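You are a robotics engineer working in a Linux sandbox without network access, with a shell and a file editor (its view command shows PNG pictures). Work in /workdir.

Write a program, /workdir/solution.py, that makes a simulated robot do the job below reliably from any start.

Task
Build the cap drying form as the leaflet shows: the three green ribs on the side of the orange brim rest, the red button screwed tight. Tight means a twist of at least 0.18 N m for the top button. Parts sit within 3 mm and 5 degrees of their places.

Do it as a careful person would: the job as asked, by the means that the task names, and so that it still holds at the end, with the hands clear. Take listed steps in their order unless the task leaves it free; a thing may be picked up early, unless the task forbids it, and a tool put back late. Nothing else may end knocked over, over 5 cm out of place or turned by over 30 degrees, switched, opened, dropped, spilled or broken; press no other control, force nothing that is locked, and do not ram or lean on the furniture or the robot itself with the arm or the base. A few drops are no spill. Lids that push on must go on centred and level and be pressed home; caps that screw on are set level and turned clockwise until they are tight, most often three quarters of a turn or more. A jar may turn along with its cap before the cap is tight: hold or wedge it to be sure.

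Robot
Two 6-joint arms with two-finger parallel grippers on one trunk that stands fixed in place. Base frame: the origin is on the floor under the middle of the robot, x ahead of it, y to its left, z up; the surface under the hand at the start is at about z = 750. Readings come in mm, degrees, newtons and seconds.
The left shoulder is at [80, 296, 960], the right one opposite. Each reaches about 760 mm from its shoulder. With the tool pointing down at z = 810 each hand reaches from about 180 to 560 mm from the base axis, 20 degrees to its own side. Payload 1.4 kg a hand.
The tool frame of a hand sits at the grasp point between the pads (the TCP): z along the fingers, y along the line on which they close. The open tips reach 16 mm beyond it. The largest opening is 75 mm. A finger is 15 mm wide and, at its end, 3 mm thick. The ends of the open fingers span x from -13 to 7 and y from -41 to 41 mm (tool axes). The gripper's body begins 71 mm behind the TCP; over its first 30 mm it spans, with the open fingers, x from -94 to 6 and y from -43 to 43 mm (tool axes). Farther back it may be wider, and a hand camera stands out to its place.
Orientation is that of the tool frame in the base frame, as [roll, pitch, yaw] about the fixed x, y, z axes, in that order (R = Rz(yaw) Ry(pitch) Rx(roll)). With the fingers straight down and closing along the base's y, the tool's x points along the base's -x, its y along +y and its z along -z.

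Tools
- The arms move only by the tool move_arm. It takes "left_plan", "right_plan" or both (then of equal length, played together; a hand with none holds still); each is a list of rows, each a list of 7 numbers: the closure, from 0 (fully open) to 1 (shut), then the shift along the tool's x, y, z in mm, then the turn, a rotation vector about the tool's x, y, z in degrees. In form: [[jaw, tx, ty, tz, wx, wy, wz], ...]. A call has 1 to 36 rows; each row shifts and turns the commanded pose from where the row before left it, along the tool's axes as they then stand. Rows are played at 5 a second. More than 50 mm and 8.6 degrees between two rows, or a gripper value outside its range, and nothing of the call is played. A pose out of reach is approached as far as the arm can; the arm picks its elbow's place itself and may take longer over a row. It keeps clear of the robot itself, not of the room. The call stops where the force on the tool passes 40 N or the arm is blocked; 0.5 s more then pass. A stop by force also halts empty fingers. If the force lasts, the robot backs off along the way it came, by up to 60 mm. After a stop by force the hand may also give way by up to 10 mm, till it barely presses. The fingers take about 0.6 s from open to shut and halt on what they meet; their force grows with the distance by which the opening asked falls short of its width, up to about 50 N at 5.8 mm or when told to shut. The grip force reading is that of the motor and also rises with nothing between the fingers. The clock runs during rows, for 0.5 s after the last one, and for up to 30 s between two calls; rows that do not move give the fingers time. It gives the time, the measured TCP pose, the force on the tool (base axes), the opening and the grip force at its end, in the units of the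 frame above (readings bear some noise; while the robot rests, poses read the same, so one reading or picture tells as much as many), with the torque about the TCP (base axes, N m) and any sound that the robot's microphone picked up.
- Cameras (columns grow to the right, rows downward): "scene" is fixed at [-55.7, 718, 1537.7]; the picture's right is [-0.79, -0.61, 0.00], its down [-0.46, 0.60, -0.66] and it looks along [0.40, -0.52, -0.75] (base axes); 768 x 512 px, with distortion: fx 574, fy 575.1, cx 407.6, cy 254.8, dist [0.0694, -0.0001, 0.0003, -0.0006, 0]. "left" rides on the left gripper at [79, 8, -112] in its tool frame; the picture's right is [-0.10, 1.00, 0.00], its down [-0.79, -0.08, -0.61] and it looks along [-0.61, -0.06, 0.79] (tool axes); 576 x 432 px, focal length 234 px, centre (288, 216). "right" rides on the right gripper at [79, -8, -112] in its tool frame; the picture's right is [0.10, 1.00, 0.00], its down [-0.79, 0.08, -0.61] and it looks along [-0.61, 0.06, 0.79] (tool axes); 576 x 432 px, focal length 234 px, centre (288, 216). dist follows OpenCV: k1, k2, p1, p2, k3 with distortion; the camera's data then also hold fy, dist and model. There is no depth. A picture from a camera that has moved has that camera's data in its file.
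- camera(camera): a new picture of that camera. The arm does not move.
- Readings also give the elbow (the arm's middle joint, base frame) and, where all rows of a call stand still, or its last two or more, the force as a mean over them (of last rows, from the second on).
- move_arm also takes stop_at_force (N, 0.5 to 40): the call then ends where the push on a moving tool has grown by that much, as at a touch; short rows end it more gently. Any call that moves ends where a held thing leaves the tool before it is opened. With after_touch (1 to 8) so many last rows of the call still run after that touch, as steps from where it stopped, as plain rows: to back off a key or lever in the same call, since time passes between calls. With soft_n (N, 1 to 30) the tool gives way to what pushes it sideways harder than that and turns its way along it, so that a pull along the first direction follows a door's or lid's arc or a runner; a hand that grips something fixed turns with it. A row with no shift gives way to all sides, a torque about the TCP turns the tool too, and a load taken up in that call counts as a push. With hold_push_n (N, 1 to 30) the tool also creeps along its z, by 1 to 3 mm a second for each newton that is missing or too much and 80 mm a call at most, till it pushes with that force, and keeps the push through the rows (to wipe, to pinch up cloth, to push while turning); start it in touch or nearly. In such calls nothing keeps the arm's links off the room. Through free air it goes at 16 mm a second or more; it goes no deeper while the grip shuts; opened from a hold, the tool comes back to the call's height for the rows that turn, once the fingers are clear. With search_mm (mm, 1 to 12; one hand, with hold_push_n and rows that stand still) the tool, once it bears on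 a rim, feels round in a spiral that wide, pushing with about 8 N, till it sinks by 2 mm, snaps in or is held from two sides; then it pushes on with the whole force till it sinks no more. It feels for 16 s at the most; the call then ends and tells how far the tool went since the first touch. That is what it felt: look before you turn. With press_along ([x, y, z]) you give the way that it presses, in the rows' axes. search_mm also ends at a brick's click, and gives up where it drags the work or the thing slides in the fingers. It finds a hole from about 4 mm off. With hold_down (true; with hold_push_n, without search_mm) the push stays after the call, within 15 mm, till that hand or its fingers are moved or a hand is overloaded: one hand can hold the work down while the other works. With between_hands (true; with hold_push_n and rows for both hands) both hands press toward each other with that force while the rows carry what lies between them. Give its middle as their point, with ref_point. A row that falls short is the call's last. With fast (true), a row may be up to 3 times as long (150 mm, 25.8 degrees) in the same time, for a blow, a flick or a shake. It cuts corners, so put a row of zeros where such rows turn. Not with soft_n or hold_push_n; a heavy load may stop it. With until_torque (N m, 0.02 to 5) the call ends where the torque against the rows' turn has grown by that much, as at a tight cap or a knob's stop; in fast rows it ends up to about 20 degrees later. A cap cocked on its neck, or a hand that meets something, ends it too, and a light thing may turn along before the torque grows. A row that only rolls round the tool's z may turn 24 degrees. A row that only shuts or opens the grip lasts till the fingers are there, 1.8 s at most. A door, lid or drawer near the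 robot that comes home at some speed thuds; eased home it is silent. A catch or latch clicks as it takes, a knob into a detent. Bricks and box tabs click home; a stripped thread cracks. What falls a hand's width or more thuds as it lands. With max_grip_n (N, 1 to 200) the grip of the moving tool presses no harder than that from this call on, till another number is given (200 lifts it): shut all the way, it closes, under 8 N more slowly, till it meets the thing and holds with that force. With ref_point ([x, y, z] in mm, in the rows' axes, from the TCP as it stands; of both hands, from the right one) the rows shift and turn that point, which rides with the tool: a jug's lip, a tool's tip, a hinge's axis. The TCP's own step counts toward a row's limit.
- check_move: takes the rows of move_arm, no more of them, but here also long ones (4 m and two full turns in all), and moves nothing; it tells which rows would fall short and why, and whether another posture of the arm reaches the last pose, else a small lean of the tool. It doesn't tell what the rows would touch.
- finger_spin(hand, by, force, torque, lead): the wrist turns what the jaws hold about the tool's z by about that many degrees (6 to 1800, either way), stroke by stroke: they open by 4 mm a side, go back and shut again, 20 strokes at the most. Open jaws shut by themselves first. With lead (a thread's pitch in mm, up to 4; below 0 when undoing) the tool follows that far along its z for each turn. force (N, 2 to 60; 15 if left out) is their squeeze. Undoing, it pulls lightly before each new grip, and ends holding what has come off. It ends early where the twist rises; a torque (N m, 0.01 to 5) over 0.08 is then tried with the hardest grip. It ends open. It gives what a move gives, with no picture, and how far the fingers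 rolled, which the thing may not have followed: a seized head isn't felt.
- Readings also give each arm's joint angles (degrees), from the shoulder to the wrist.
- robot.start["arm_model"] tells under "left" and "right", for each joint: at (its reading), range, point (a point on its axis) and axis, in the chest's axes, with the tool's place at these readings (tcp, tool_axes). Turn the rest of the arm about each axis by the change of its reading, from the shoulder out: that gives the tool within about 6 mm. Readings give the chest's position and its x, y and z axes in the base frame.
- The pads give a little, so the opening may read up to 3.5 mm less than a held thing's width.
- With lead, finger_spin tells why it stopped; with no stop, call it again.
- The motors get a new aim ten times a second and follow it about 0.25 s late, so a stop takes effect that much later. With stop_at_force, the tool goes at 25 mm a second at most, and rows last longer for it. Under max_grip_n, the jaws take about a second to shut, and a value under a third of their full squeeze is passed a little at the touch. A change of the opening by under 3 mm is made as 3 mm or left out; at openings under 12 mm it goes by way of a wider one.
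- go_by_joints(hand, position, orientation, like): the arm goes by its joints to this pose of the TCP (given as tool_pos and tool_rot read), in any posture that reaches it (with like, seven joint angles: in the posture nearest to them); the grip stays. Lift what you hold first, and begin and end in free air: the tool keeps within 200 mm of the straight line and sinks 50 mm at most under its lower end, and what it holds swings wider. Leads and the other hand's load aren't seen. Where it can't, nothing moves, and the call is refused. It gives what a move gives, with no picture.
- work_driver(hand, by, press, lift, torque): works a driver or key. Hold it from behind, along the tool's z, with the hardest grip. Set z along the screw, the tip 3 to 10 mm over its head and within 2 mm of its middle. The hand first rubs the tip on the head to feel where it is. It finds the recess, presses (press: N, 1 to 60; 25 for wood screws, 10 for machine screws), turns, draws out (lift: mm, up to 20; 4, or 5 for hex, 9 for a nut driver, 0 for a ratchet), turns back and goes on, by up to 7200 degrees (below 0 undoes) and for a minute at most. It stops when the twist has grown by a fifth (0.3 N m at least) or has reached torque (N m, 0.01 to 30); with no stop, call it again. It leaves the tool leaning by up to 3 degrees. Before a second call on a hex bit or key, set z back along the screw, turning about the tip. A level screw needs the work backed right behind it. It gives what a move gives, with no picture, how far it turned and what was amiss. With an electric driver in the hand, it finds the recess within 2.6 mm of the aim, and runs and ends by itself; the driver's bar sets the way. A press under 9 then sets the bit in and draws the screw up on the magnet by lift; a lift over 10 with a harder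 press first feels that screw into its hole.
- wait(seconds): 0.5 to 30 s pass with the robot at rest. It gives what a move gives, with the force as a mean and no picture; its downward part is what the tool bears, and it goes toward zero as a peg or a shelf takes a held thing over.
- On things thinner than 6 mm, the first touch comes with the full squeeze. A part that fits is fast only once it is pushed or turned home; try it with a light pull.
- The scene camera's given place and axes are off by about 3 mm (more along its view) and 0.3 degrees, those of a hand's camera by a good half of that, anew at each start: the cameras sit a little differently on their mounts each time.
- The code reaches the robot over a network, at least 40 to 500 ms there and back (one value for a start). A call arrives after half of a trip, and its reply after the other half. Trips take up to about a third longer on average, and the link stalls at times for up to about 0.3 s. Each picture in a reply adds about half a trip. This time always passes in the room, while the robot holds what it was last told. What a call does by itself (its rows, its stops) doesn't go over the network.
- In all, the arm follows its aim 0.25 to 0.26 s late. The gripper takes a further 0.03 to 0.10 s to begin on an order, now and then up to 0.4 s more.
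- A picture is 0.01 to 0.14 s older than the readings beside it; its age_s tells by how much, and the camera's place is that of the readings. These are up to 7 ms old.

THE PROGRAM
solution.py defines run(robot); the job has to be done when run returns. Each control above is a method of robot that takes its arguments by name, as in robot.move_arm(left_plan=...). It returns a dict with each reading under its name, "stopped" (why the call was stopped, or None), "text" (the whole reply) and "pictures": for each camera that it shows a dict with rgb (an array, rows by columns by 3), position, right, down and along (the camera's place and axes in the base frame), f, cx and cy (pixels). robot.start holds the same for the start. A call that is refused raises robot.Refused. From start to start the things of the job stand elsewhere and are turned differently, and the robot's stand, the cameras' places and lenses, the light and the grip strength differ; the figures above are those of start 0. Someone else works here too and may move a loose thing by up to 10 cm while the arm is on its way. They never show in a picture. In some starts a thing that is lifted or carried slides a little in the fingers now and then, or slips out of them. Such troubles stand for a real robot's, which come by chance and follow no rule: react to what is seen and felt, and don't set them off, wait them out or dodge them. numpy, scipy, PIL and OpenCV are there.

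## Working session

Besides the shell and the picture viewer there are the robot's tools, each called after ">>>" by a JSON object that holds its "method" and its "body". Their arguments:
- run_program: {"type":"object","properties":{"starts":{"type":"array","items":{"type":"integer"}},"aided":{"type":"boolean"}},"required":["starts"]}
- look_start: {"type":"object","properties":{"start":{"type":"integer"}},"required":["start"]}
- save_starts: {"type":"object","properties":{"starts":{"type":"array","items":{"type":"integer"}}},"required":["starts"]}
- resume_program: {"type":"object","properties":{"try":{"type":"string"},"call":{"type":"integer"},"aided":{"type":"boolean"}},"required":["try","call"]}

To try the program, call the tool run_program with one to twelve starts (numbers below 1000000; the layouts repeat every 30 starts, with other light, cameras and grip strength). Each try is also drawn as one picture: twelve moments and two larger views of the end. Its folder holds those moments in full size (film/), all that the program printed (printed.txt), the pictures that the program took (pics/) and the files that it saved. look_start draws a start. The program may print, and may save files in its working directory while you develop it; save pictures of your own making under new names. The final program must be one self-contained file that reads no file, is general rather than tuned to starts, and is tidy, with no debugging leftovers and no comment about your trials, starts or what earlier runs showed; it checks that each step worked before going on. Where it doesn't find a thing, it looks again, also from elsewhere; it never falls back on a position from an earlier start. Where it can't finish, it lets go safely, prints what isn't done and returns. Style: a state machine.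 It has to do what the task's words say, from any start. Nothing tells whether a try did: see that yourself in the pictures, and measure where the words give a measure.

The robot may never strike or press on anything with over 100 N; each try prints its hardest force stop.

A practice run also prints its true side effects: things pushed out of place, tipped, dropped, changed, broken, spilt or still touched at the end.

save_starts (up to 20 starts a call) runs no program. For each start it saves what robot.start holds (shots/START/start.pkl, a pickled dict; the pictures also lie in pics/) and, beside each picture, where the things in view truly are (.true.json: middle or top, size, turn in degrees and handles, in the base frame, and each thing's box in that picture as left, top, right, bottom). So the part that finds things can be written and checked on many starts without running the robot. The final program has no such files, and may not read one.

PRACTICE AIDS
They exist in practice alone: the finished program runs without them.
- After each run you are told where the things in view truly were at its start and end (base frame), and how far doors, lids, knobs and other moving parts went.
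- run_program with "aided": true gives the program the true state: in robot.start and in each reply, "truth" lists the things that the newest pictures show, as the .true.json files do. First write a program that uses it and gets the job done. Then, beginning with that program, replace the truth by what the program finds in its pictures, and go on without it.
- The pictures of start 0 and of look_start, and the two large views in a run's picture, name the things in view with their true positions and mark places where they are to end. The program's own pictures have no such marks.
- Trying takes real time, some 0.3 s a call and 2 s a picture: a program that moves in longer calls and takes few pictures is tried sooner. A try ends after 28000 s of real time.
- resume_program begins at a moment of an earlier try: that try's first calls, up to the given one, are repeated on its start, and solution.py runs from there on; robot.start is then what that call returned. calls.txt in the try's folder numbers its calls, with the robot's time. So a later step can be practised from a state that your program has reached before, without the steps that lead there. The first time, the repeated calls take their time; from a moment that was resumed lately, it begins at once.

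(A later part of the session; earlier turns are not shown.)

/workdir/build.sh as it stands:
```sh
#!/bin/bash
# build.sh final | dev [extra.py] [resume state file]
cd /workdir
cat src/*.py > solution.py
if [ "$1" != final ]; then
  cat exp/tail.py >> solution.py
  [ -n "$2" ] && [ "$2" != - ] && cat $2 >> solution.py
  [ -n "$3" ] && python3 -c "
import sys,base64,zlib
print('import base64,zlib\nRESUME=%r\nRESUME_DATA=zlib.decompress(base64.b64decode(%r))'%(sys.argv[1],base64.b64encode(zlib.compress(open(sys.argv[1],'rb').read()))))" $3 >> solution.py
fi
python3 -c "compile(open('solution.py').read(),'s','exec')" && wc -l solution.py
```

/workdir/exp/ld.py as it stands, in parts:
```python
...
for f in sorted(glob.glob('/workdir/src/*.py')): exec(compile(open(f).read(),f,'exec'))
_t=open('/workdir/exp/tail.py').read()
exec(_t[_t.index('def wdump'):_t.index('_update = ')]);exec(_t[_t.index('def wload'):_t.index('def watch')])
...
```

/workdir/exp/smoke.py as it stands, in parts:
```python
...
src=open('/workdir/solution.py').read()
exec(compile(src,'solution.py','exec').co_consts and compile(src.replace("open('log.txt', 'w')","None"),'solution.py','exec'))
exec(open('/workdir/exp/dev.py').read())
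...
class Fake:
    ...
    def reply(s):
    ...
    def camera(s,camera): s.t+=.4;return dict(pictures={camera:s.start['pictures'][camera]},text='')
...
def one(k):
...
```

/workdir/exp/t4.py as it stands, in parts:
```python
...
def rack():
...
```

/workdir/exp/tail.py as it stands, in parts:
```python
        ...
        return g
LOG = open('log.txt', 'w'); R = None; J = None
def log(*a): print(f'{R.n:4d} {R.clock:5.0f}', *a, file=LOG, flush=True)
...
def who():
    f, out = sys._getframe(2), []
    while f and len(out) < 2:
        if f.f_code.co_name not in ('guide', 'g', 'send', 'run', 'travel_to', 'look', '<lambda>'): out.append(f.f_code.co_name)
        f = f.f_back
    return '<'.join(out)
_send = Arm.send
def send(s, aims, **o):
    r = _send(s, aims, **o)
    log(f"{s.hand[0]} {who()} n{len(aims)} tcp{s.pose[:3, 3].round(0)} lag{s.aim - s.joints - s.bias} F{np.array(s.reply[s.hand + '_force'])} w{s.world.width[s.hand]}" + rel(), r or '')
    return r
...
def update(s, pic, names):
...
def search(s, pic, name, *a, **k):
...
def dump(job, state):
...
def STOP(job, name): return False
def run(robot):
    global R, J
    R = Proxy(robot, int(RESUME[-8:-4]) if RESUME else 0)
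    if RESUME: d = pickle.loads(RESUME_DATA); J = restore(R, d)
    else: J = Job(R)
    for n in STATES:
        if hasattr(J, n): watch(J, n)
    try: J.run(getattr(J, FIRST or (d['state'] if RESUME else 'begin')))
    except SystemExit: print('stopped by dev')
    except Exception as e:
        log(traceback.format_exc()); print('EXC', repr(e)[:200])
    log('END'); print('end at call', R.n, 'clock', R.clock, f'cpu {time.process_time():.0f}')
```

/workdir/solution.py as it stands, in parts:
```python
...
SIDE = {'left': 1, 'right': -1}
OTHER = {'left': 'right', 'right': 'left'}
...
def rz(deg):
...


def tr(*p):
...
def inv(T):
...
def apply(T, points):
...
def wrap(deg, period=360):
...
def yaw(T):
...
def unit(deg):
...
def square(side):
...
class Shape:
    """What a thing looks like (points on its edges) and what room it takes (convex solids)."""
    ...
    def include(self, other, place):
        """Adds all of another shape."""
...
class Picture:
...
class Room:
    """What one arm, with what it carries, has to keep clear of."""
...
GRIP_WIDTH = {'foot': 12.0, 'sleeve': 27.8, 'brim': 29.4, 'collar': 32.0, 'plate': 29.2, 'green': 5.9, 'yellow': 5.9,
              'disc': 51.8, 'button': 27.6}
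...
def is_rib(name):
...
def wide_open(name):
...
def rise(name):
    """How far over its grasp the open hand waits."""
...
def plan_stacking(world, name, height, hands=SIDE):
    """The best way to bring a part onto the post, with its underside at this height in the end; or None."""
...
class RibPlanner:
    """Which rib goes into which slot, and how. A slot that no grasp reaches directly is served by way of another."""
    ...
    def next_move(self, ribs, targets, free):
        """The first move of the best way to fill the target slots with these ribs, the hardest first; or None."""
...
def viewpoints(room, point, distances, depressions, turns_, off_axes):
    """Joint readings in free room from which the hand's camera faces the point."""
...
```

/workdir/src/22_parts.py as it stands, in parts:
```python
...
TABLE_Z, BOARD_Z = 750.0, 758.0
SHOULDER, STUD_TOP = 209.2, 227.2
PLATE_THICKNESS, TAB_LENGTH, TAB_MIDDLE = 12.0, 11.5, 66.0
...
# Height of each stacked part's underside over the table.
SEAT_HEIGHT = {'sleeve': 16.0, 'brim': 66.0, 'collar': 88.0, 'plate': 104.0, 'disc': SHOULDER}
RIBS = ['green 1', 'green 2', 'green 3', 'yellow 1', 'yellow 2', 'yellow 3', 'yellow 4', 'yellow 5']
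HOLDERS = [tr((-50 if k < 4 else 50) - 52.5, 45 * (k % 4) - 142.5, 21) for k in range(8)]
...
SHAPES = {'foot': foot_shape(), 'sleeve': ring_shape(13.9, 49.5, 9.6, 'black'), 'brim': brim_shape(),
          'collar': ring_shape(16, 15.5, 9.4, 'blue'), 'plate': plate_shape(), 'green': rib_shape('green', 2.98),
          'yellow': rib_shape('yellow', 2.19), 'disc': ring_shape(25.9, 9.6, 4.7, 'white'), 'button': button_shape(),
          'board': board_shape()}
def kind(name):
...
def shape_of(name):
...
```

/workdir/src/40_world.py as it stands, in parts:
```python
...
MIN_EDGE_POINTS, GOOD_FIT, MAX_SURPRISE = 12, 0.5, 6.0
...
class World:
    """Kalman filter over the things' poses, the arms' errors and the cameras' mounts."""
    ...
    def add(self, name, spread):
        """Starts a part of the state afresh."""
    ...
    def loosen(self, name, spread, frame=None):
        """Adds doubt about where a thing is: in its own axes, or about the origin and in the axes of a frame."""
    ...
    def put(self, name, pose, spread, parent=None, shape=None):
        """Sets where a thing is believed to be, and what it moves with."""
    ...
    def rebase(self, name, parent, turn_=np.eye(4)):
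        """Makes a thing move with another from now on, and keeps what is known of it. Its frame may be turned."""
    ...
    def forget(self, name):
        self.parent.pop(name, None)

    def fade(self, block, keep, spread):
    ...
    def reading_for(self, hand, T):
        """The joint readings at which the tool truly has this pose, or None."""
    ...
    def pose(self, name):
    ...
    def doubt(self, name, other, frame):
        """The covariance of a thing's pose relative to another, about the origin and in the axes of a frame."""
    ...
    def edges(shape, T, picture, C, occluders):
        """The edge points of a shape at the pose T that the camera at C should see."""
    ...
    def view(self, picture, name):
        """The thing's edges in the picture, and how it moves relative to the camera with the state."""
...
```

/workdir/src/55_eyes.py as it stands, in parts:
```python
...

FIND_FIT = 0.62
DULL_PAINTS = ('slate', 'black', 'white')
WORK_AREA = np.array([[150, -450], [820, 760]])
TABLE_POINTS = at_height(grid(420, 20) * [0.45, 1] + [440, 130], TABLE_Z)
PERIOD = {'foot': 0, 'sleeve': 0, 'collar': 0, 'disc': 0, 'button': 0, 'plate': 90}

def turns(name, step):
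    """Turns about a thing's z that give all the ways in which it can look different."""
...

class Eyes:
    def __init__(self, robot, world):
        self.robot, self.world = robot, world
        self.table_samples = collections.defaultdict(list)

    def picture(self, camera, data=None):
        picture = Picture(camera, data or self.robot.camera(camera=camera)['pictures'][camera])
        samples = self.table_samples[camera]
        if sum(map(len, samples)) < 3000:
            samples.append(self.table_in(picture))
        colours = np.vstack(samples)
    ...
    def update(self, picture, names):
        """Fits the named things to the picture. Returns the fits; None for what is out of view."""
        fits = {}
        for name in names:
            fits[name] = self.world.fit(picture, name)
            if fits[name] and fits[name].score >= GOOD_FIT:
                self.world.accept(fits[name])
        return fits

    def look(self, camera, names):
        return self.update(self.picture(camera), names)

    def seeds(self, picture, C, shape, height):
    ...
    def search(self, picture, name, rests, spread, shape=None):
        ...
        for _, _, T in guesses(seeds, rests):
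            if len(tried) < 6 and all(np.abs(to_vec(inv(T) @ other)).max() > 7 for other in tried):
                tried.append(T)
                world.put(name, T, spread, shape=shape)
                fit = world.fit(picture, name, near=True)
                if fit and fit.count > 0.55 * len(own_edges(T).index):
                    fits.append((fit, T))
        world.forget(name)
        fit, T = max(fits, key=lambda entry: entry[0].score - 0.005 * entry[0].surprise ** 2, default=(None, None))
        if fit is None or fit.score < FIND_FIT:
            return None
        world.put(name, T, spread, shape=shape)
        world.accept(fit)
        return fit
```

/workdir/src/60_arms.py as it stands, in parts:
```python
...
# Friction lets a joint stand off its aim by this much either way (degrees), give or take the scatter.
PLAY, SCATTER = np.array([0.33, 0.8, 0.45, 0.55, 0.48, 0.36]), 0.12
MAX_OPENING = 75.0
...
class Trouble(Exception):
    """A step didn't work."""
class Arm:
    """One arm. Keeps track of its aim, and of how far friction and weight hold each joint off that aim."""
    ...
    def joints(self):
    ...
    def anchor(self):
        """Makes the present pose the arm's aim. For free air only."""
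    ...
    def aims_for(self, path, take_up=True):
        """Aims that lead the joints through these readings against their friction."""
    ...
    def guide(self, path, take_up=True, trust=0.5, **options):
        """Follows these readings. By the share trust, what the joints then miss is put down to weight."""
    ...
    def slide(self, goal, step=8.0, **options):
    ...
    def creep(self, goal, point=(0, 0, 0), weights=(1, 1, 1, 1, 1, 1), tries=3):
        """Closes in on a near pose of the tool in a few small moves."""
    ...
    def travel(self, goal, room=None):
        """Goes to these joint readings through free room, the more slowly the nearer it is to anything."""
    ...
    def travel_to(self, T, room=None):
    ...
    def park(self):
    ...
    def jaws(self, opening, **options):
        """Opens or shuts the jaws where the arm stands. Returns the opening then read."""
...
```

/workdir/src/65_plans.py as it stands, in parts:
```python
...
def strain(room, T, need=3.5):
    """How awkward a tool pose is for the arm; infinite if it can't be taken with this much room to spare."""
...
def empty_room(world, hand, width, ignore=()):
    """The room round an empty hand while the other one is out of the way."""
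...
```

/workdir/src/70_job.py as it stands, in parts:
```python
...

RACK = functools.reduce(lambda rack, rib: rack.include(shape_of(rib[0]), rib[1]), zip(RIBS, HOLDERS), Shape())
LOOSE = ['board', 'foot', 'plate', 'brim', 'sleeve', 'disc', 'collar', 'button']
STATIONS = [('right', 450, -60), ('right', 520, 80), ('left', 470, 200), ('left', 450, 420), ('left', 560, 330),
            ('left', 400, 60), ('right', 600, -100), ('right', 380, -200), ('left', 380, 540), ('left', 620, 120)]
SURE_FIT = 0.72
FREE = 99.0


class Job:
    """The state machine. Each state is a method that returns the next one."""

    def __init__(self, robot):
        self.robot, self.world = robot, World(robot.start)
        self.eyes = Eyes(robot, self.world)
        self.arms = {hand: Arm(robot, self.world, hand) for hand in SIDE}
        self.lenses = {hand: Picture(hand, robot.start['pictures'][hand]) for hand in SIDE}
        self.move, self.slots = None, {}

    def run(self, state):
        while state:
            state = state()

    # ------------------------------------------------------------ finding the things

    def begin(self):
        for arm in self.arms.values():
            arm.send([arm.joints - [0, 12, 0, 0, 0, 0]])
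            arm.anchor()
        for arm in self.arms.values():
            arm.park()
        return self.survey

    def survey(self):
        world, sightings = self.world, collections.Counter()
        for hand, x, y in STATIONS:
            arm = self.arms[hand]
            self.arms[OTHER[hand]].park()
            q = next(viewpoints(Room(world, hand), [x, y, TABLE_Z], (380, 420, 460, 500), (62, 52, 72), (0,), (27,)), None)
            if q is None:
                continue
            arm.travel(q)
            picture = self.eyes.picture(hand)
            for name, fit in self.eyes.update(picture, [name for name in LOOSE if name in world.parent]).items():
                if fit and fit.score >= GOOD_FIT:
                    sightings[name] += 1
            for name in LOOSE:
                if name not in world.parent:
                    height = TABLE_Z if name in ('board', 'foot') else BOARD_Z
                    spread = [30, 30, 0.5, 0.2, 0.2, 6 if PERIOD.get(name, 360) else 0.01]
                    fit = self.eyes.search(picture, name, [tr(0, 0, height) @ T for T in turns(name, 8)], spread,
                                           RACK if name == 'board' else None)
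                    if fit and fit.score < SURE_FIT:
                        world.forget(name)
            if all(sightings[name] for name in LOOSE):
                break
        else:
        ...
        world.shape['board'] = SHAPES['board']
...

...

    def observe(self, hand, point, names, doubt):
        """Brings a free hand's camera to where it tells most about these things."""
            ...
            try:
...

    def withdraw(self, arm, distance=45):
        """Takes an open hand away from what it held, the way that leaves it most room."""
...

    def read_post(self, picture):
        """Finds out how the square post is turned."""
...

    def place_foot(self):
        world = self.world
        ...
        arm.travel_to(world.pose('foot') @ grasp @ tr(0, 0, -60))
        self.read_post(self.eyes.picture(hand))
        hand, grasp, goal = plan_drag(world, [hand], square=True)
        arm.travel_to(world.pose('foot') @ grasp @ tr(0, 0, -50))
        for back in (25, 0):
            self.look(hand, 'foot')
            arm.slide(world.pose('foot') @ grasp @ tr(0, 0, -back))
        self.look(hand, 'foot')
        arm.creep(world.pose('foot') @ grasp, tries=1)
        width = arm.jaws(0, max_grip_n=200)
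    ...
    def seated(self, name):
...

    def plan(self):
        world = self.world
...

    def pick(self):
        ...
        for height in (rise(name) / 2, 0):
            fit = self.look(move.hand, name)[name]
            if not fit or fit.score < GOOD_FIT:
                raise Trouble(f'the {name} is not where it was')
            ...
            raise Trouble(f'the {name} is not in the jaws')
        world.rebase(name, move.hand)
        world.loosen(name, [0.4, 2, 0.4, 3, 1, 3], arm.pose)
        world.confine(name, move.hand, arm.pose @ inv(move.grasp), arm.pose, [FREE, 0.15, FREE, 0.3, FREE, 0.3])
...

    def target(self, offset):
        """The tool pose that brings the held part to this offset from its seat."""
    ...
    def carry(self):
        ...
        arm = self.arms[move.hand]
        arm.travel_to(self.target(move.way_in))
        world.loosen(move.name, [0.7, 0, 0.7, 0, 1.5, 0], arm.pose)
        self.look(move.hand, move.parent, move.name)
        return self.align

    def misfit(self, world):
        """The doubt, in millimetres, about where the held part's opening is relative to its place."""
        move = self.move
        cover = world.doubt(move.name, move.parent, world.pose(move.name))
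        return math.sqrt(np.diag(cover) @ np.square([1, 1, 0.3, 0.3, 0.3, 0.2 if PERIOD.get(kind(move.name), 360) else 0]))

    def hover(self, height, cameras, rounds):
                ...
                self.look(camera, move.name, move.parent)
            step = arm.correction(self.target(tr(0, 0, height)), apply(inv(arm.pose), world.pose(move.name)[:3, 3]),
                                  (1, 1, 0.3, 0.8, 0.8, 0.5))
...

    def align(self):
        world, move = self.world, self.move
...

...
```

```bash
cd /workdir; python3 - <<'E'
p='/workdir/src/55_eyes.py';s=open(p).read()
s=s.replace("FIND_FIT = 0.62\n","SURE_FIT = 0.68\n").replace("fit.score < FIND_FIT","fit.score < SURE_FIT")
s=s.replace("PERIOD = {'foot': 0,","PERIOD = {'foot': 90,")
s=s.replace('''

class Eyes:''','''

def sideways(name, shift, turn_):
    """Doubt about a thing that may have slid and turned on what it rests on."""
    return [shift, shift, 0, 0, 0, turn_ if PERIOD.get(kind(name), 360) else 0]


def good(fit):
    return fit is not None and fit.score >= GOOD_FIT


def merit(fit):
    return fit.score - 0.005 * fit.surprise ** 2 if fit else 0.0


class Eyes:''')
s=s.replace("if fits[name] and fits[name].score >= GOOD_FIT:","if good(fits[name]):")
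s=s.replace("key=lambda entry: entry[0].score - 0.005 * entry[0].surprise ** 2, default","key=lambda entry: merit(entry[0]), default")
s=s.replace('''    def look(self, camera, names):
        return self.update(self.picture(camera), names)
''','''    def reconsider(self, picture, name, changes, spread):
        """Tries poses of a thing that look much alike, and keeps the best. Returns the number of that change."""
        merits = []
        for change in changes:
            twin = self.world.twin()
            twin.rebase(name, twin.parent[name], change)
            twin.loosen(name, spread)
            merits.append(merit(twin.fit(picture, name)))
        best = int(np.argmax(merits))
        if merits[best] < GOOD_FIT:
            return 0
        self.world.rebase(name, self.world.parent[name], changes[best])
        self.world.loosen(name, spread)
        return best

    def track(self, picture, name):
        """Fits a thing to the picture, also if it has shifted somewhat. Returns the fit, or None if it is hidden."""
        fit = self.update(picture, [name])[name]
        if fit and not good(fit):
            twin, wide = self.world.twin(), sideways(name, 9, 4)
            twin.loosen(name, wide)
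            if merit(twin.fit(picture, name)) >= SURE_FIT:
                self.world.loosen(name, wide)
                return self.update(picture, [name])[name]
            whole = self.world.edges(self.world.shape[name], self.world.pose(name), picture,
                                     self.world.camera(picture)[0], [])
            if fit.count < max(0.5 * len(whole.index), 18):
                return None
        return fit
''')
open(p,'w').write(s)
p='/workdir/src/40_world.py';s=open(p).read()
s=s.replace('''        self.parent.pop(name, None)
''','''        for child in [child for child in self.parent if self.parent[child] == name]:
            self.forget(child)
        self.parent.pop(name, None)
''')
open(p,'w').write(s)
p='/workdir/src/60_arms.py';s=open(p).read()
s=s.replace("np.array([0.33, 0.8, 0.45","np.array([0.33, 0.6, 0.45")
open(p,'w').write(s)
p='/workdir/exp/tail.py';s=open(p).read()
s=s.replace('''    r = _send(s, aims, **o)
''','''    a0, q0, aims = s.aim.copy(), s.joints.copy(), list(aims)
    r = _send(s, aims, **o)
    pickle.dump(dict(n=R.n, hand=s.hand, who=who(), a0=a0, q0=q0, aims=np.array(aims), q=s.joints, stop=r, F=s.reply[s.hand + '_force'], M=s.reply[s.hand + '_torque'], held=[n for n in s.world.parent if s.world.parent[n] == s.hand], w=s.world.width[s.hand]), MOVES); MOVES.flush()
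''').replace("LOG = open('log.txt', 'w');","LOG = open('log.txt', 'w'); MOVES = open('moves.pkl', 'wb');")
s=s.replace("if f.f_code.co_name not in ('guide', 'g', 'send', 'run', 'travel_to', 'look', '<lambda>')","if f.f_code.co_name in ('g', 'run'): break\n        if f.f_code.co_name not in ('guide', 'send', 'travel_to', 'look', '<lambda>')")
open(p,'w').write(s)
p='/workdir/exp/smoke.py';s=open(p).read()
s=s.replace('''src.replace("open('log.txt', 'w')","None")''','''src.replace("open('log.txt', 'w')","None").replace("open('moves.pkl', 'wb')","open('/dev/null','wb')")''').replace("compile(src,'solution.py','exec').co_consts and ","")
open(p,'w').write(s)

p='/workdir/src/70_job.py';s=open(p).read()
a=s.index("RACK = ");b=s.index("    def observe(")
s=s[:a]+'''RACK = functools.reduce(lambda rack, rib: rack.include(shape_of(rib[0]), rib[1]), zip(RIBS, HOLDERS), Shape())
LOOSE = ['board', 'plate', 'brim', 'foot', 'sleeve', 'disc', 'collar', 'button']
STATIONS = [(380, -70), (520, -20), (450, 200), (430, 420), (560, 320), (560, 100), (560, -200), (340, -200),
            (330, 110), (380, 560), (660, 0)]
# Poses of a thing that look much alike, and the doubt that goes with them.
LOOKALIKES = {'board': ([tr(0, 45 * k, 0) for k in (0, 1, -1)], [2, 2, 0, 0, 0, 0.5]),
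              'plate': ([rz(0), rz(45)], [1.5, 1.5, 0, 0, 0, 1]),
              'foot': ([rz(angle) for angle in range(0, 90, 10)], [1.5, 1.5, 0, 0, 0, 6])}
FREE = 99.0


class Job:
    """The state machine. Each state is a method that returns the next one."""

    def __init__(self, robot):
        self.robot, self.world = robot, World(robot.start)
        self.eyes = Eyes(robot, self.world)
        self.arms = {hand: Arm(robot, self.world, hand) for hand in SIDE}
        self.lenses = {hand: Picture(hand, robot.start['pictures'][hand]) for hand in SIDE}
        self.move, self.slots, self.last_seen = None, {}, {}

    def run(self, state):
        while state:
            try:
                state = state()
            except Lost as lost:
                self.last_seen[lost.name] = self.world.pose(lost.name)[:3, 3]
                self.world.forget(lost.name)
                state = self.survey

    # ------------------------------------------------------------ finding the things

    def begin(self):
        for arm in self.arms.values():
            arm.send([arm.joints - [0, 12, 0, 0, 0, 0]])
            arm.anchor()
        for arm in self.arms.values():
            arm.park()
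        return self.survey

    def look(self, hand, *names):
        """Takes a picture with a hand's camera. Returns the fits of the named things."""
        return self.eyes.update(self.eyes.picture(hand), names)

    def overlook(self, point, hands=None, distances=(360, 410, 460, 510)):
        """A picture of a place on the table from above, or None if no hand gets there."""
        for hand in hands or sorted(SIDE, key=lambda hand: SIDE[hand] * (120 - point[1])):
            room = Room(self.world, hand, ignore=[OTHER[hand]])
            for q in viewpoints(room, np.r_[point[:2], BOARD_Z], distances, (66, 56, 76, 46), (0, 25, -25), (20,)):
                self.arms[OTHER[hand]].park()
                self.arms[hand].travel(q)
                return self.eyes.picture(hand)
        return None

    def check_loose(self, picture):
        """Follows the loose things in a picture, and forgets those that are gone."""
        world = self.world
        for name in LOOSE:
            if name in world.parent and world.parent[name] is None:
                if name in LOOKALIKES and name not in world.parent.values():
                    self.eyes.reconsider(picture, name, *LOOKALIKES[name])
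                else:
                    world.loosen(name, sideways(name, 1.5, 0.5))
                fit = self.eyes.track(picture, name)
                if fit and not good(fit) and name not in world.parent.values():
                    self.last_seen[name] = world.pose(name)[:3, 3]
                    world.forget(name)

    def missing(self):
        return [name for name in LOOSE if name not in self.world.parent]

    def survey(self):
        world = self.world
        places = [self.last_seen[name] for name in self.missing() if name in self.last_seen] + STATIONS
        unchecked = []
        for _ in range(20):
            unchecked = [name for name in unchecked if name in world.parent]
            if self.missing() and places:
                picture = self.overlook(places.pop(0))
            elif unchecked:
                name = unchecked.pop()
                picture = self.overlook(apply(world.pose(name), world.shape[name].points.mean(0)))
            else:
                break
            if picture:
                self.check_loose(picture)
                for name in self.missing():
                    height = TABLE_Z if name in ('board', 'foot') else BOARD_Z
                    spread = np.add(sideways(name, 30, 6), [0, 0, 1, 0.25, 0.25, 0])
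                    rests = [tr(0, 0, height) @ T for T in turns(name, 15 if name == 'foot' else 8)]
                    if self.eyes.search(picture, name, rests, spread, RACK if name == 'board' else None):
                        unchecked += [name] if name in LOOKALIKES else []
        if self.missing():
            raise Trouble('not found: ' + ', '.join(self.missing()))
        if world.shape['board'] is RACK:
            world.shape['board'] = SHAPES['board']
            for name, holder in zip(RIBS, HOLDERS):
                world.put(name, world.pose('board') @ holder, [0.6, 0.3, 0.2, 0.5, 0.3, 0.5], 'board')
        return self.plan if 'foot' in self.slots else self.place_foot

    def sight(self, hand, name):
        """Looks at a thing that should be before the hand. Returns whether it is in view."""
        fit = self.eyes.track(self.eyes.picture(hand), name)
        if fit and not good(fit):
            raise Lost(name)
        return fit is not None

'''+s[b:]
a=s.index("    def read_post(");b=s.index("    def place_foot(")
s=s[:a]+s[b:]
s=s.replace('''        self.read_post(self.eyes.picture(hand))
''','''        picture = self.eyes.picture(hand)
        self.eyes.reconsider(picture, 'foot', *LOOKALIKES['foot'])
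        if not good(self.eyes.track(picture, 'foot')):
            raise Lost('foot')
''').replace('''            self.look(hand, 'foot')
            arm.slide(''','''            self.sight(hand, 'foot')
            arm.slide(''').replace('''        self.look(hand, 'foot')
        return self.plan
''','''        self.look(hand, 'foot')
        self.slots['foot'] = None
        return self.plan
''')
a=s.index("    def plan(self)");b=s.index("        self.look(move.hand, name)\n        arm.creep")
s=s[:a]+'''    def rib_slots(self, colour):
        """The slots that ribs of a colour belong in: the green ones face the brim rest."""
        ahead = yaw(self.world.pose('brim')) - yaw(self.world.pose('plate'))
        return [k for k in range(8) if (abs(wrap(45 * k - ahead)) < 67) == (colour == 'green')]

    def plan_rib(self, colour):
        targets, taken = self.rib_slots(colour), self.slots.values()
        ribs = [name for name in RIBS if kind(name) == colour and self.slots.get(name) not in targets]
        targets = [k for k in targets if k not in taken]
        if self.move and self.move.onward is not None and self.move.name in self.slots:
            ribs, targets = [self.move.name], [self.move.onward]
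        return RibPlanner(self.world, ribs[0]).next_move(ribs, targets, [k for k in range(8) if k not in taken])

    def next_step(self):
        for step in STEPS:
            if step in ('green', 'yellow'):
                if any(self.slots.get(name) not in self.rib_slots(step) for name in RIBS if kind(name) == step):
                    return step
            elif not self.seated(step):
                return step
        return None

    def plan(self):
        step = self.next_step()
        if step is None:
            return self.tighten
        self.move = self.plan_rib(step) if is_rib(step) else plan_stacking(self.world, step, SEAT_HEIGHT[step])
        if self.move is None:
            raise Trouble(f'no way to bring the {step} part to its place')
        return self.pick

    def pick(self):
        world, move = self.world, self.move
        arm, name = self.arms[move.hand], move.name
        self.arms[OTHER[move.hand]].park()
        arm.jaws(wide_open(name))
        arm.travel_to(tr(0, 0, rise(name)) @ world.pose(name) @ move.grasp)
        world.loosen(name, sideways(name, 1.5, 1))
        if not self.sight(move.hand, name):
            picture = self.overlook(world.pose(name)[:3, 3], [move.hand], (230, 280, 340, 400))
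            if not (picture and good(self.eyes.track(picture, name))):
                raise Lost(name)
            arm.travel_to(tr(0, 0, rise(name)) @ world.pose(name) @ move.grasp)
        arm.slide(tr(0, 0, rise(name) / 2) @ world.pose(name) @ move.grasp)
        self.sight(move.hand, name)
        arm.slide(world.pose(name) @ move.grasp)
'''+s[b:]
s=s.replace('''        world.rebase(name, move.hand)
''','''        self.slots.pop(name, None)
        world.rebase(name, move.hand)
''')
a=s.index("    def align(self)");b=s.index("def run(robot)")
s=s[:a]+'''    def gate(self):
        """How far over its seat the held part is when it begins to go in."""
        move = self.move
        if is_rib(move.name):
            return TAB_LENGTH
        return (STUD_TOP if move.name in ('disc', 'button') else SHOULDER) - move.seat[2, 3]

    def align(self):
        world, move = self.world, self.move
        cameras = [move.hand]
        if self.misfit(world) > 0.55:
            cameras.append(OTHER[move.hand])
            point = (world.pose(move.parent) @ move.seat @ tr(opening(move.name) + [0, 0, self.gate()]))[:3, 3]
            self.observe(cameras[1], point, [move.name, move.parent], self.misfit)
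            self.look(cameras[1], move.parent, move.name)
        if move.seat[2, 3] < SHOULDER and not is_rib(move.name):
            self.hover(STUD_TOP + 6 - move.seat[2, 3], cameras, 1)
        self.hover(self.gate() + 4, cameras, 2)
        return self.insert

    def height(self):
        """How far the held part is over its seat."""
        world, move = self.world, self.move
        return apply(inv(world.pose(move.parent) @ move.seat) @ world.pose(move.name), opening(move.name))[2] - opening(move.name)[2]

    def insert(self):
        world, move = self.world, self.move
        arm, gate = self.arms[move.hand], self.gate()
        arm.slide(tr(0, 0, gate - 8 - self.height()) @ arm.pose, step=4, trust=0)
        goal = self.target(tr(0, 0, gate - 8))
        for radius in (0.7, 1.4, 2.2, 3.0, 4.0):
            if self.height() < gate - 4 or move.name == 'button':
                break
            arm.guide([world.reading_for(move.hand, tr(radius * unit(angle)) @ goal) for angle in range(0, 720, 60)],
                      take_up=False, trust=0)
        if move.name == 'button':
            return self.tighten
        if self.height() > gate - 4:
            raise Trouble(f'the {move.name} does not go on')
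        return self.lower

    def lower(self):
        move = self.move
        arm = self.arms[move.hand]
        for _ in range(8):
            if self.height() < move.lift + 1.5:
                break
            arm.slide(self.target(tr(0, 0, max(self.height() - 25, move.lift or -3))), trust=0)
        return self.release

    def release(self):
        world, move = self.world, self.move
        arm = self.arms[move.hand]
        self.look(move.hand, move.name, move.parent)
        self.arms[OTHER[move.hand]].park()
        arm.jaws(GRIP_WIDTH[kind(move.name)] + (10 if is_rib(move.name) else 16))
        world.put(move.name, world.pose(move.parent) @ move.seat, [0.5, 0.5, 0.7, 0.5, 0.5, 1], move.parent)
        self.slots[move.name] = move.slot
        self.withdraw(arm)
        self.look(move.hand, move.parent, move.name)
        return self.plan

    def tighten(self):
        return None


'''+s[b:]
s=s.replace('''        cover = world.doubt(move.name, move.parent, world.pose(move.name))
''','''        cover = world.doubt(move.name, move.parent, world.pose(move.name) @ tr(opening(move.name)))
''').replace("np.square([1, 1, 0.3, 0.3, 0.3, 0.2 if","np.square([0.5 if is_rib(move.name) else 1, 1, 0.3, 0.3, 0.3, 0.2 if")
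s=s.replace("apply(inv(arm.pose), world.pose(move.name)[:3, 3]),","apply(inv(arm.pose) @ world.pose(move.name), opening(move.name)),")
s=s.replace("FREE = 99.0\n","STEPS = ['sleeve', 'brim', 'collar', 'plate', 'green', 'yellow', 'disc', 'button']\nFREE = 99.0\n")
s=s.replace('''

class Job:''','''

class Lost(Trouble):
    """A thing is not where it was believed to be."""

    def __init__(self, name):
        super().__init__(f'the {name} is not where it was')
        self.name = name


def opening(name):
    """The point of a part that meets its place first."""
    return np.array([TAB_MIDDLE, 0, -TAB_LENGTH] if is_rib(name) else [0., 0, 0])


class Job:''')
s=s.replace('''        arm.travel_to(self.target(move.way_in))
''','''        arm.travel_to(self.target(move.way_in))
        world.loosen(move.parent, [0.2, 0.2, 0, 0.2, 0.2, 0.5] if is_rib(move.name) else sideways('foot', 0.3, 0.2))
''')
open(p,'w').write(s)
p='/workdir/src/22_parts.py';s=open(p).read()
s=s.replace("'disc': SHOULDER}","'disc': SHOULDER,\n               'button': SHOULDER + 10}");open(p,'w').write(s)
E
./build.sh dev; export OMP_NUM_THREADS=1 OPENBLAS_NUM_THREADS=1; time python3 exp/smoke.py 0 1 7 13 2>&1 | grep -v EXC
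```

```text
2027 solution.py
1: 99 plan trouble: no way to bring the collar part to its place
end at call 99 clock 171.19999999999965 cpu 6
0: end at call 442 clock 783.8000000000211 cpu 31
7: end at call 507 clock 920.8000000000404 cpu 34
13: end at call 461 clock 833.0000000000284 cpu 31
real	1m3.005s
user	1m40.634s
sys	0m2.113s
```

```bash
cd /workdir; cat > exp/x1.py <<'E'
def tighten(self):
    world, move = self.world, self.move
    arm = self.arms[move.hand]; hand = move.hand
    self.look(OTHER[hand], 'button', 'foot')
    self.arms[OTHER[hand]].park()
    arm.jaws(0, max_grip_n=25)
    room = empty_room(world, hand, 40, ['button'])
    def about(a, T): F = world.pose('foot'); return F @ rz(a) @ inv(F) @ T
    def span(T, s):
        a = 0
        while abs(a) < 130 and strain(room, about(a + 5 * s, T)) < math.inf: a += 5 * s
        return a
    total = 0
    for stroke in range(9):
        T = arm.pose; end = span(T, -1); log('stroke', end)
        a = 0
        while a > end:
            b = max(a - 30, end); h = arm.pose[2, 3] - T[2, 3]
            stop = arm.send(arm.aims_for([world.reading_for(hand, tr(0, 0, h - 3) @ about(x, T)) for x in np.linspace(a, b, 7)[1:]], False), until_torque=0.25)
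            now = wrap(yaw(arm.pose @ rz(90)) - yaw(T @ rz(90)))
            r = arm.reply; M = np.array(r[hand + '_torque']) + np.cross((arm.pose[:3, 3] - world.pose('foot')[:3, 3]) / 1000, r[hand + '_force'])
            log(f'   turned {total + now:.0f} lag {now - b:.1f} h {self.height():.1f} M {M}', stop); a = b
            if stop: break
        total += now
        self.look(hand, 'button', 'foot', 'plate')
        if stop:
            self.stops = getattr(self, 'stops', 0) + 1
            if self.stops > 1: break
        arm.jaws(42); world.rebase('button', None)
        T = arm.pose; back = span(T, 1)
        arm.guide([world.reading_for(hand, about(x, T)) for x in np.linspace(0, back, back // 6 + 2)[1:]], take_up=False)
        self.look(hand, 'button', 'foot', 'plate')
        B = world.pose('foot') @ tr(0, 0, world.pose('button')[2, 3] - TABLE_Z)
        G = B @ rz(yaw(inv(B) @ arm.pose @ rz(90)) - yaw(move.grasp @ rz(90))) @ move.grasp
        arm.creep(G, tries=2)
        arm.jaws(0); world.rebase('button', hand)
    arm.jaws(45); world.rebase('button', None); self.withdraw(arm); self.look(hand, 'button', 'disc'); arm.park()
Job.tighten = tighten
E
./build.sh dev exp/x1.py; export OMP_NUM_THREADS=1 OPENBLAS_NUM_THREADS=1; time python3 exp/smoke.py 0 13 2>&1; grep -A40 'STATE tighten' /tmp/smoke/0/log.txt | grep -E 'stroke|turned' | head
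```

```text
2065 solution.py
0: EXC UnboundLocalError("cannot access local variable 'now' where it is not associated with a value")
end at call 445 clock 791.8000000000224 cpu 31
13: EXC UnboundLocalError("cannot access local variable 'now' where it is not associated with a value")
end at call 464 clock 842.20000000003 cpu 32
 445   792 stroke 0
real	0m32.827s
user	1m2.794s
sys	0m0.749s
```

```bash
cd /workdir; sed -i 's/strain(room, about(a + 5 \* s, T))/strain(room, tr(0, 0, 8) @ about(a + 5 * s, T))/' exp/x1.py; ./build.sh dev exp/x1.py; export OMP_NUM_THREADS=1 OPENBLAS_NUM_THREADS=1; time python3 exp/smoke.py 0 13 2>&1; grep -A60 'STATE tighten' /tmp/smoke/0/log.txt | grep -E 'STATE|stroke|turned' | head -12
```

```text
2065 solution.py
0: end at call 497 clock 844.8000000000247 cpu 32
13: end at call 517 clock 896.4000000000324 cpu 33
 442   784 === STATE tighten button left tilt48 lift0 slotNone cost7.8 cpu31
 445   792 stroke -65
 446   794    turned -30 lag -0.0 h -3.0 M [0. 0. 0.] None
 447   796    turned -60 lag -0.0 h -6.0 M [0. 0. 0.] None
 448   798    turned -65 lag 0.0 h -9.0 M [0. 0. 0.] None
 453   802 stroke 0
 458   806 stroke 0
 463   810 stroke 0
 468   815 stroke 0
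 473   819 stroke 0
 478   823 stroke 0
 483   827 stroke 0
real	0m33.780s
user	1m4.093s
sys	0m1.293s
```

>>> {"method": "run_program", "body": {"starts": [0,5,7,8,12,13], "aided": true}}

```text
start 0: the program ran to its end; ended at 599 s after 318 calls; force stops 0; side effects: form rib6 is still touched; picture: runs/012_start0/film.png
truly, at the start (base frame, mm): form foot middle [432.0, 265.0, 864.0], turned 105.0 degrees; long sleeve middle [529.0, 4.0, 783.0], turned -164.0 degrees; brim rest middle [319.0, 512.0, 775.0], turned 179.0 degrees; short collar middle [564.0, 65.0, 766.0], turned -89.0 degrees; band plate middle [488.0, 508.0, 776.0], turned -91.0 degrees; crown disc middle [476.0, 112.0, 763.0], turned -1.0 degrees; green rib middle [279.0, 85.0, 811.0], turned -89.0 degrees; green rib middle [324.0, 86.0, 811.0], turned -89.0 degrees; green rib middle [369.0, 86.0, 811.0], turned -89.0 degrees; yellow rib middle [414.0, 87.0, 811.0], turned -89.0 degrees; yellow rib middle [281.0, -15.0, 811.0], turned -89.0 degrees; yellow rib middle [326.0, -14.0, 811.0], turned -89.0 degrees; yellow rib middle [371.0, -14.0, 811.0], turned -89.0 degrees; yellow rib middle [416.0, -13.0, 811.0], turned -89.0 degrees; top button middle [471.0, -49.0, 767.0], turned 110.0 degrees; rib board middle [422.0, 36.0, 760.0], turned -89.0 degrees
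truly, at the end (base frame, mm): form foot middle [377.0, 260.0, 864.0], turned 83.0 degrees; long sleeve middle [376.0, 260.0, 791.0], turned -112.0 degrees; brim rest middle [438.0, 252.0, 832.0], turned 82.0 degrees; band plate middle [377.0, 260.0, 872.0], turned -97.0 degrees; crown disc middle [476.0, 112.0, 763.0], turned -1.0 degrees; green rib middle [410.0, 218.0, 905.0], turned -52.0 degrees; green rib middle [430.0, 252.0, 906.0], turned -7.0 degrees; green rib middle [419.0, 292.0, 906.0], turned 38.0 degrees; yellow rib middle [414.0, 87.0, 811.0], turned -89.0 degrees; yellow rib middle [281.0, -15.0, 811.0], turned -89.0 degrees; yellow rib middle [326.0, -14.0, 811.0], turned -89.0 degrees; yellow rib middle [341.0, 228.0, 918.0], turned -143.0 degrees; yellow rib middle [416.0, -13.0, 811.0], turned -89.0 degrees; rib board middle [422.0, 36.0, 760.0], turned -89.0 degrees; plate board middle [419.0, 509.0, 754.0], turned -91.0 degrees; cap drying form leaflet middle [748.0, 306.0, 883.0], turned -85.0 degrees
318 insert trouble: the yellow 4 does not go on
EXC Trouble('the yellow 4 does not go on')
end at call 318 clock 599.0 cpu 39

start 5: the program ran to its end; ended at 317 s after 179 calls; force stops 0; side effects: band plate is still touched; picture: runs/012_start5/film.png
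truly, at the start (base frame, mm): form foot middle [529.0, 275.0, 864.0], turned 116.0 degrees; long sleeve middle [527.0, 36.0, 783.0], turned -134.0 degrees; brim rest middle [335.0, 483.0, 775.0], turned 11.0 degrees; short collar middle [608.0, 93.0, 766.0], turned -68.0 degrees; band plate middle [505.0, 502.0, 776.0], turned -88.0 degrees; crown disc middle [540.0, 105.0, 763.0], turned 57.0 degrees; green rib middle [344.0, 105.0, 811.0], turned -93.0 degrees; green rib middle [389.0, 103.0, 811.0], turned -93.0 degrees; green rib middle [434.0, 100.0, 811.0], turned -93.0 degrees; yellow rib middle [479.0, 97.0, 811.0], turned -93.0 degrees; yellow rib middle [339.0, 5.0, 811.0], turned -93.0 degrees; yellow rib middle [383.0, 3.0, 811.0], turned -93.0 degrees; yellow rib middle [428.0, 0.0, 811.0], turned -93.0 degrees; yellow rib middle [473.0, -2.0, 811.0], turned -93.0 degrees; top button middle [577.0, -28.0, 767.0], turned 175.0 degrees; plate board middle [436.0, 500.0, 754.0], turned -88.0 degrees
truly, at the end (base frame, mm): form foot middle [430.0, 272.0, 864.0], turned 86.0 degrees; long sleeve middle [430.0, 272.0, 791.0], turned -129.0 degrees; brim rest middle [369.0, 276.0, 831.0], turned -94.0 degrees; short collar middle [430.0, 271.0, 847.0], turned -21.0 degrees; band plate middle [505.0, 503.0, 776.0], turned -88.0 degrees; crown disc middle [540.0, 105.0, 763.0], turned 57.0 degrees; green rib middle [344.0, 105.0, 811.0], turned -93.0 degrees; green rib middle [389.0, 103.0, 811.0], turned -93.0 degrees; green rib middle [434.0, 100.0, 811.0], turned -93.0 degrees; yellow rib middle [479.0, 97.0, 811.0], turned -93.0 degrees; yellow rib middle [339.0, 5.0, 811.0], turned -93.0 degrees; yellow rib middle [384.0, 3.0, 811.0], turned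 -93.0 degrees; yellow rib middle [428.0, 0.0, 811.0], turned -93.0 degrees; yellow rib middle [473.0, -2.0, 811.0], turned -93.0 degrees; top button middle [577.0, -28.0, 767.0], turned 175.0 degrees; plate board middle [436.0, 500.0, 754.0], turned -88.0 degrees
179 pick trouble: the plate is not in the jaws
EXC Trouble('the plate is not in the jaws')
end at call 179 clock 317.2 cpu 27

start 7: the program ran to its end; ended at 890 s after 433 calls; force stops 0; side effects: form rib7 is still touched; picture: runs/012_start7/film.png
truly, at the start (base frame, mm): form foot middle [479.0, 74.0, 864.0], turned 160.0 degrees; long sleeve middle [520.0, -92.0, 783.0], turned -147.0 degrees; brim rest middle [379.0, 310.0, 775.0], turned -176.0 degrees; short collar middle [504.0, -245.0, 766.0], turned 89.0 degrees; band plate middle [548.0, 319.0, 776.0], turned -86.0 degrees; crown disc middle [527.0, -178.0, 763.0], turned 25.0 degrees; green rib middle [318.0, -119.0, 811.0], turned -90.0 degrees; green rib middle [363.0, -119.0, 811.0], turned -90.0 degrees; green rib middle [408.0, -119.0, 811.0], turned -90.0 degrees; yellow rib middle [453.0, -119.0, 811.0], turned -90.0 degrees; yellow rib middle [318.0, -219.0, 811.0], turned -90.0 degrees; yellow rib middle [363.0, -219.0, 811.0], turned -90.0 degrees; yellow rib middle [408.0, -219.0, 811.0], turned -90.0 degrees; yellow rib middle [453.0, -219.0, 811.0], turned -90.0 degrees; top button middle [617.0, -106.0, 767.0], turned -164.0 degrees; rib board middle [460.0, -170.0, 760.0], turned -90.0 degrees
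truly, at the end (base frame, mm): form foot middle [331.0, 85.0, 864.0], turned 142.0 degrees; long sleeve middle [332.0, 85.0, 791.0], turned -60.0 degrees; brim rest middle [368.0, 133.0, 833.0], turned 143.0 degrees; band plate middle [331.0, 85.0, 872.0], turned -127.0 degrees; crown disc middle [525.0, -178.0, 763.0], turned 25.0 degrees; green rib middle [362.0, 126.0, 907.0], turned 53.0 degrees; green rib middle [383.0, 92.0, 907.0], turned 8.0 degrees; green rib middle [323.0, 136.0, 907.0], turned 98.0 degrees; yellow rib middle [451.0, -119.0, 811.0], turned -90.0 degrees; yellow rib middle [315.0, -218.0, 811.0], turned -90.0 degrees; yellow rib middle [360.0, -218.0, 811.0], turned -90.0 degrees; yellow rib middle [288.0, 115.0, 906.0], turned 143.0 degrees; yellow rib middle [303.0, 46.0, 917.0], turned -128.0 degrees; top button middle [615.0, -106.0, 767.0], turned -164.0 degrees; rib board middle [457.0, -170.0, 760.0], turned -90.0 degrees; plate board middle [479.0, 315.0, 754.0], turned -86.0 degrees
433 insert trouble: the yellow 5 does not go on
EXC Trouble('the yellow 5 does not go on')
end at call 433 clock 889.5 cpu 55

start 8: the program ran to its end; ended at 393 s after 227 calls; force stops 0; side effects: form rib2 is still touched; picture: runs/012_start8/film.png
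truly, at the start (base frame, mm): form foot middle [430.0, 216.0, 864.0], turned 84.0 degrees; long sleeve middle [603.0, 62.0, 783.0], turned -90.0 degrees; brim rest middle [386.0, 494.0, 775.0], turned 2.0 degrees; short collar middle [578.0, -74.0, 766.0], turned 138.0 degrees; band plate middle [561.0, 451.0, 776.0], turned -89.0 degrees; crown disc middle [546.0, 31.0, 763.0], turned 4.0 degrees; green rib middle [318.0, 31.0, 811.0], turned -90.0 degrees; green rib middle [363.0, 31.0, 811.0], turned -90.0 degrees; green rib middle [408.0, 31.0, 811.0], turned -90.0 degrees; yellow rib middle [453.0, 31.0, 811.0], turned -90.0 degrees; yellow rib middle [318.0, -69.0, 811.0], turned -90.0 degrees; yellow rib middle [363.0, -69.0, 811.0], turned -90.0 degrees; yellow rib middle [408.0, -69.0, 811.0], turned -90.0 degrees; yellow rib middle [453.0, -69.0, 811.0], turned -90.0 degrees; top button middle [492.0, -84.0, 767.0], turned 60.0 degrees; lint roller middle [565.0, -458.0, 776.0], turned 82.0 degrees
truly, at the end (base frame, mm): form foot middle [364.0, 221.0, 864.0], turned 76.0 degrees; long sleeve middle [364.0, 221.0, 791.0], turned -95.0 degrees; brim rest middle [304.0, 234.0, 832.0], turned -102.0 degrees; band plate middle [364.0, 221.0, 872.0], turned -104.0 degrees; crown disc middle [546.0, 31.0, 763.0], turned 4.0 degrees; green rib middle [318.0, 31.0, 811.0], turned -90.0 degrees; green rib middle [363.0, 31.0, 811.0], turned -90.0 degrees; green rib middle [324.0, 196.0, 917.0], turned -152.0 degrees; yellow rib middle [453.0, 31.0, 811.0], turned -90.0 degrees; yellow rib middle [318.0, -69.0, 811.0], turned -90.0 degrees; yellow rib middle [363.0, -69.0, 811.0], turned -90.0 degrees; yellow rib middle [408.0, -69.0, 811.0], turned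 -90.0 degrees; yellow rib middle [453.0, -69.0, 811.0], turned -90.0 degrees; top button middle [492.0, -84.0, 767.0], turned 60.0 degrees; rib board middle [460.0, -20.0, 760.0], turned -90.0 degrees; plate board middle [492.0, 450.0, 754.0], turned -89.0 degrees
227 insert trouble: the green 3 does not go on
EXC Trouble('the green 3 does not go on')
end at call 227 clock 393.1 cpu 32

start 12: the program ran to its end; ended at 169 s after 84 calls; force stops 0; side effects: none; picture: runs/012_start12/film.png
truly, at the start (base frame, mm): form foot middle [373.0, 254.0, 864.0], turned 91.0 degrees; long sleeve middle [479.0, 85.0, 783.0], turned -131.0 degrees; brim rest middle [311.0, 442.0, 775.0], turned -180.0 degrees; short collar middle [554.0, 100.0, 766.0], turned -109.0 degrees; band plate middle [470.0, 505.0, 776.0], turned -90.0 degrees; crown disc middle [485.0, 1.0, 763.0], turned -24.0 degrees; green rib middle [267.0, 85.0, 811.0], turned -88.0 degrees; green rib middle [312.0, 87.0, 811.0], turned -88.0 degrees; green rib middle [357.0, 89.0, 811.0], turned -88.0 degrees; yellow rib middle [402.0, 90.0, 811.0], turned -88.0 degrees; yellow rib middle [271.0, -14.0, 811.0], turned -88.0 degrees; yellow rib middle [316.0, -13.0, 811.0], turned -88.0 degrees; yellow rib middle [361.0, -11.0, 811.0], turned -88.0 degrees; yellow rib middle [406.0, -10.0, 811.0], turned -88.0 degrees; top button middle [556.0, -1.0, 767.0], turned -175.0 degrees; rib board middle [411.0, 39.0, 760.0], turned -88.0 degrees
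truly, at the end (base frame, mm): form foot middle [338.0, 264.0, 864.0], turned 84.0 degrees; long sleeve middle [339.0, 264.0, 791.0], turned -47.0 degrees; brim rest middle [311.0, 442.0, 775.0], turned -180.0 degrees; short collar middle [554.0, 100.0, 766.0], turned -109.0 degrees; band plate middle [470.0, 505.0, 776.0], turned -90.0 degrees; crown disc middle [485.0, 1.0, 763.0], turned -24.0 degrees; green rib middle [267.0, 85.0, 811.0], turned -88.0 degrees; green rib middle [312.0, 87.0, 811.0], turned -88.0 degrees; green rib middle [357.0, 89.0, 811.0], turned -88.0 degrees; yellow rib middle [402.0, 90.0, 811.0], turned -88.0 degrees; yellow rib middle [271.0, -14.0, 811.0], turned -88.0 degrees; yellow rib middle [316.0, -13.0, 811.0], turned -88.0 degrees; yellow rib middle [361.0, -11.0, 811.0], turned -88.0 degrees; yellow rib middle [406.0, -10.0, 811.0], turned -88.0 degrees; top button middle [556.0, -1.0, 767.0], turned -175.0 degrees; rib board middle [411.0, 39.0, 760.0], turned -88.0 degrees
84 pick trouble: the left arm was stopped: out of reach
EXC Trouble('the left arm was stopped: out of reach')
end at call 84 clock 169.0 cpu 19

start 13: the program ran to its end; ended at 101 s after 42 calls; force stops 0; side effects: none; picture: runs/012_start13/film.png
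truly, at the start (base frame, mm): form foot middle [531.0, 240.0, 864.0], turned -178.0 degrees; long sleeve middle [513.0, 68.0, 783.0], turned -116.0 degrees; brim rest middle [334.0, 514.0, 775.0], turned 179.0 degrees; short collar middle [601.0, 49.0, 766.0], turned -91.0 degrees; band plate middle [519.0, 515.0, 776.0], turned -83.0 degrees; crown disc middle [563.0, -4.0, 763.0], turned -91.0 degrees; green rib middle [317.0, 78.0, 811.0], turned -91.0 degrees; green rib middle [362.0, 77.0, 811.0], turned -91.0 degrees; green rib middle [407.0, 77.0, 811.0], turned -91.0 degrees; yellow rib middle [452.0, 76.0, 811.0], turned -91.0 degrees; yellow rib middle [316.0, -22.0, 811.0], turned -91.0 degrees; yellow rib middle [361.0, -23.0, 811.0], turned -91.0 degrees; yellow rib middle [406.0, -23.0, 811.0], turned -91.0 degrees; yellow rib middle [451.0, -24.0, 811.0], turned -91.0 degrees; top button middle [493.0, -8.0, 767.0], turned -107.0 degrees; lint roller middle [565.0, -408.0, 776.0], turned 82.0 degrees
truly, at the end (base frame, mm): form foot middle [531.0, 240.0, 864.0], turned -178.0 degrees; long sleeve middle [513.0, 68.0, 783.0], turned -116.0 degrees; brim rest middle [334.0, 514.0, 775.0], turned 179.0 degrees; short collar middle [601.0, 49.0, 766.0], turned -91.0 degrees; band plate middle [519.0, 515.0, 776.0], turned -83.0 degrees; crown disc middle [563.0, -4.0, 763.0], turned -91.0 degrees; green rib middle [317.0, 78.0, 811.0], turned -91.0 degrees; green rib middle [362.0, 77.0, 811.0], turned -91.0 degrees; green rib middle [407.0, 77.0, 811.0], turned -91.0 degrees; yellow rib middle [452.0, 76.0, 811.0], turned -91.0 degrees; yellow rib middle [316.0, -22.0, 811.0], turned -91.0 degrees; yellow rib middle [361.0, -23.0, 811.0],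 turned -91.0 degrees; yellow rib middle [406.0, -23.0, 811.0], turned -91.0 degrees; yellow rib middle [451.0, -24.0, 811.0], turned -91.0 degrees; top button middle [493.0, -8.0, 767.0], turned -107.0 degrees; rib board middle [458.0, 25.0, 760.0], turned -91.0 degrees
42 survey trouble: not found: button
EXC Trouble('not found: button')
end at call 42 clock 101.2 cpu 21
```

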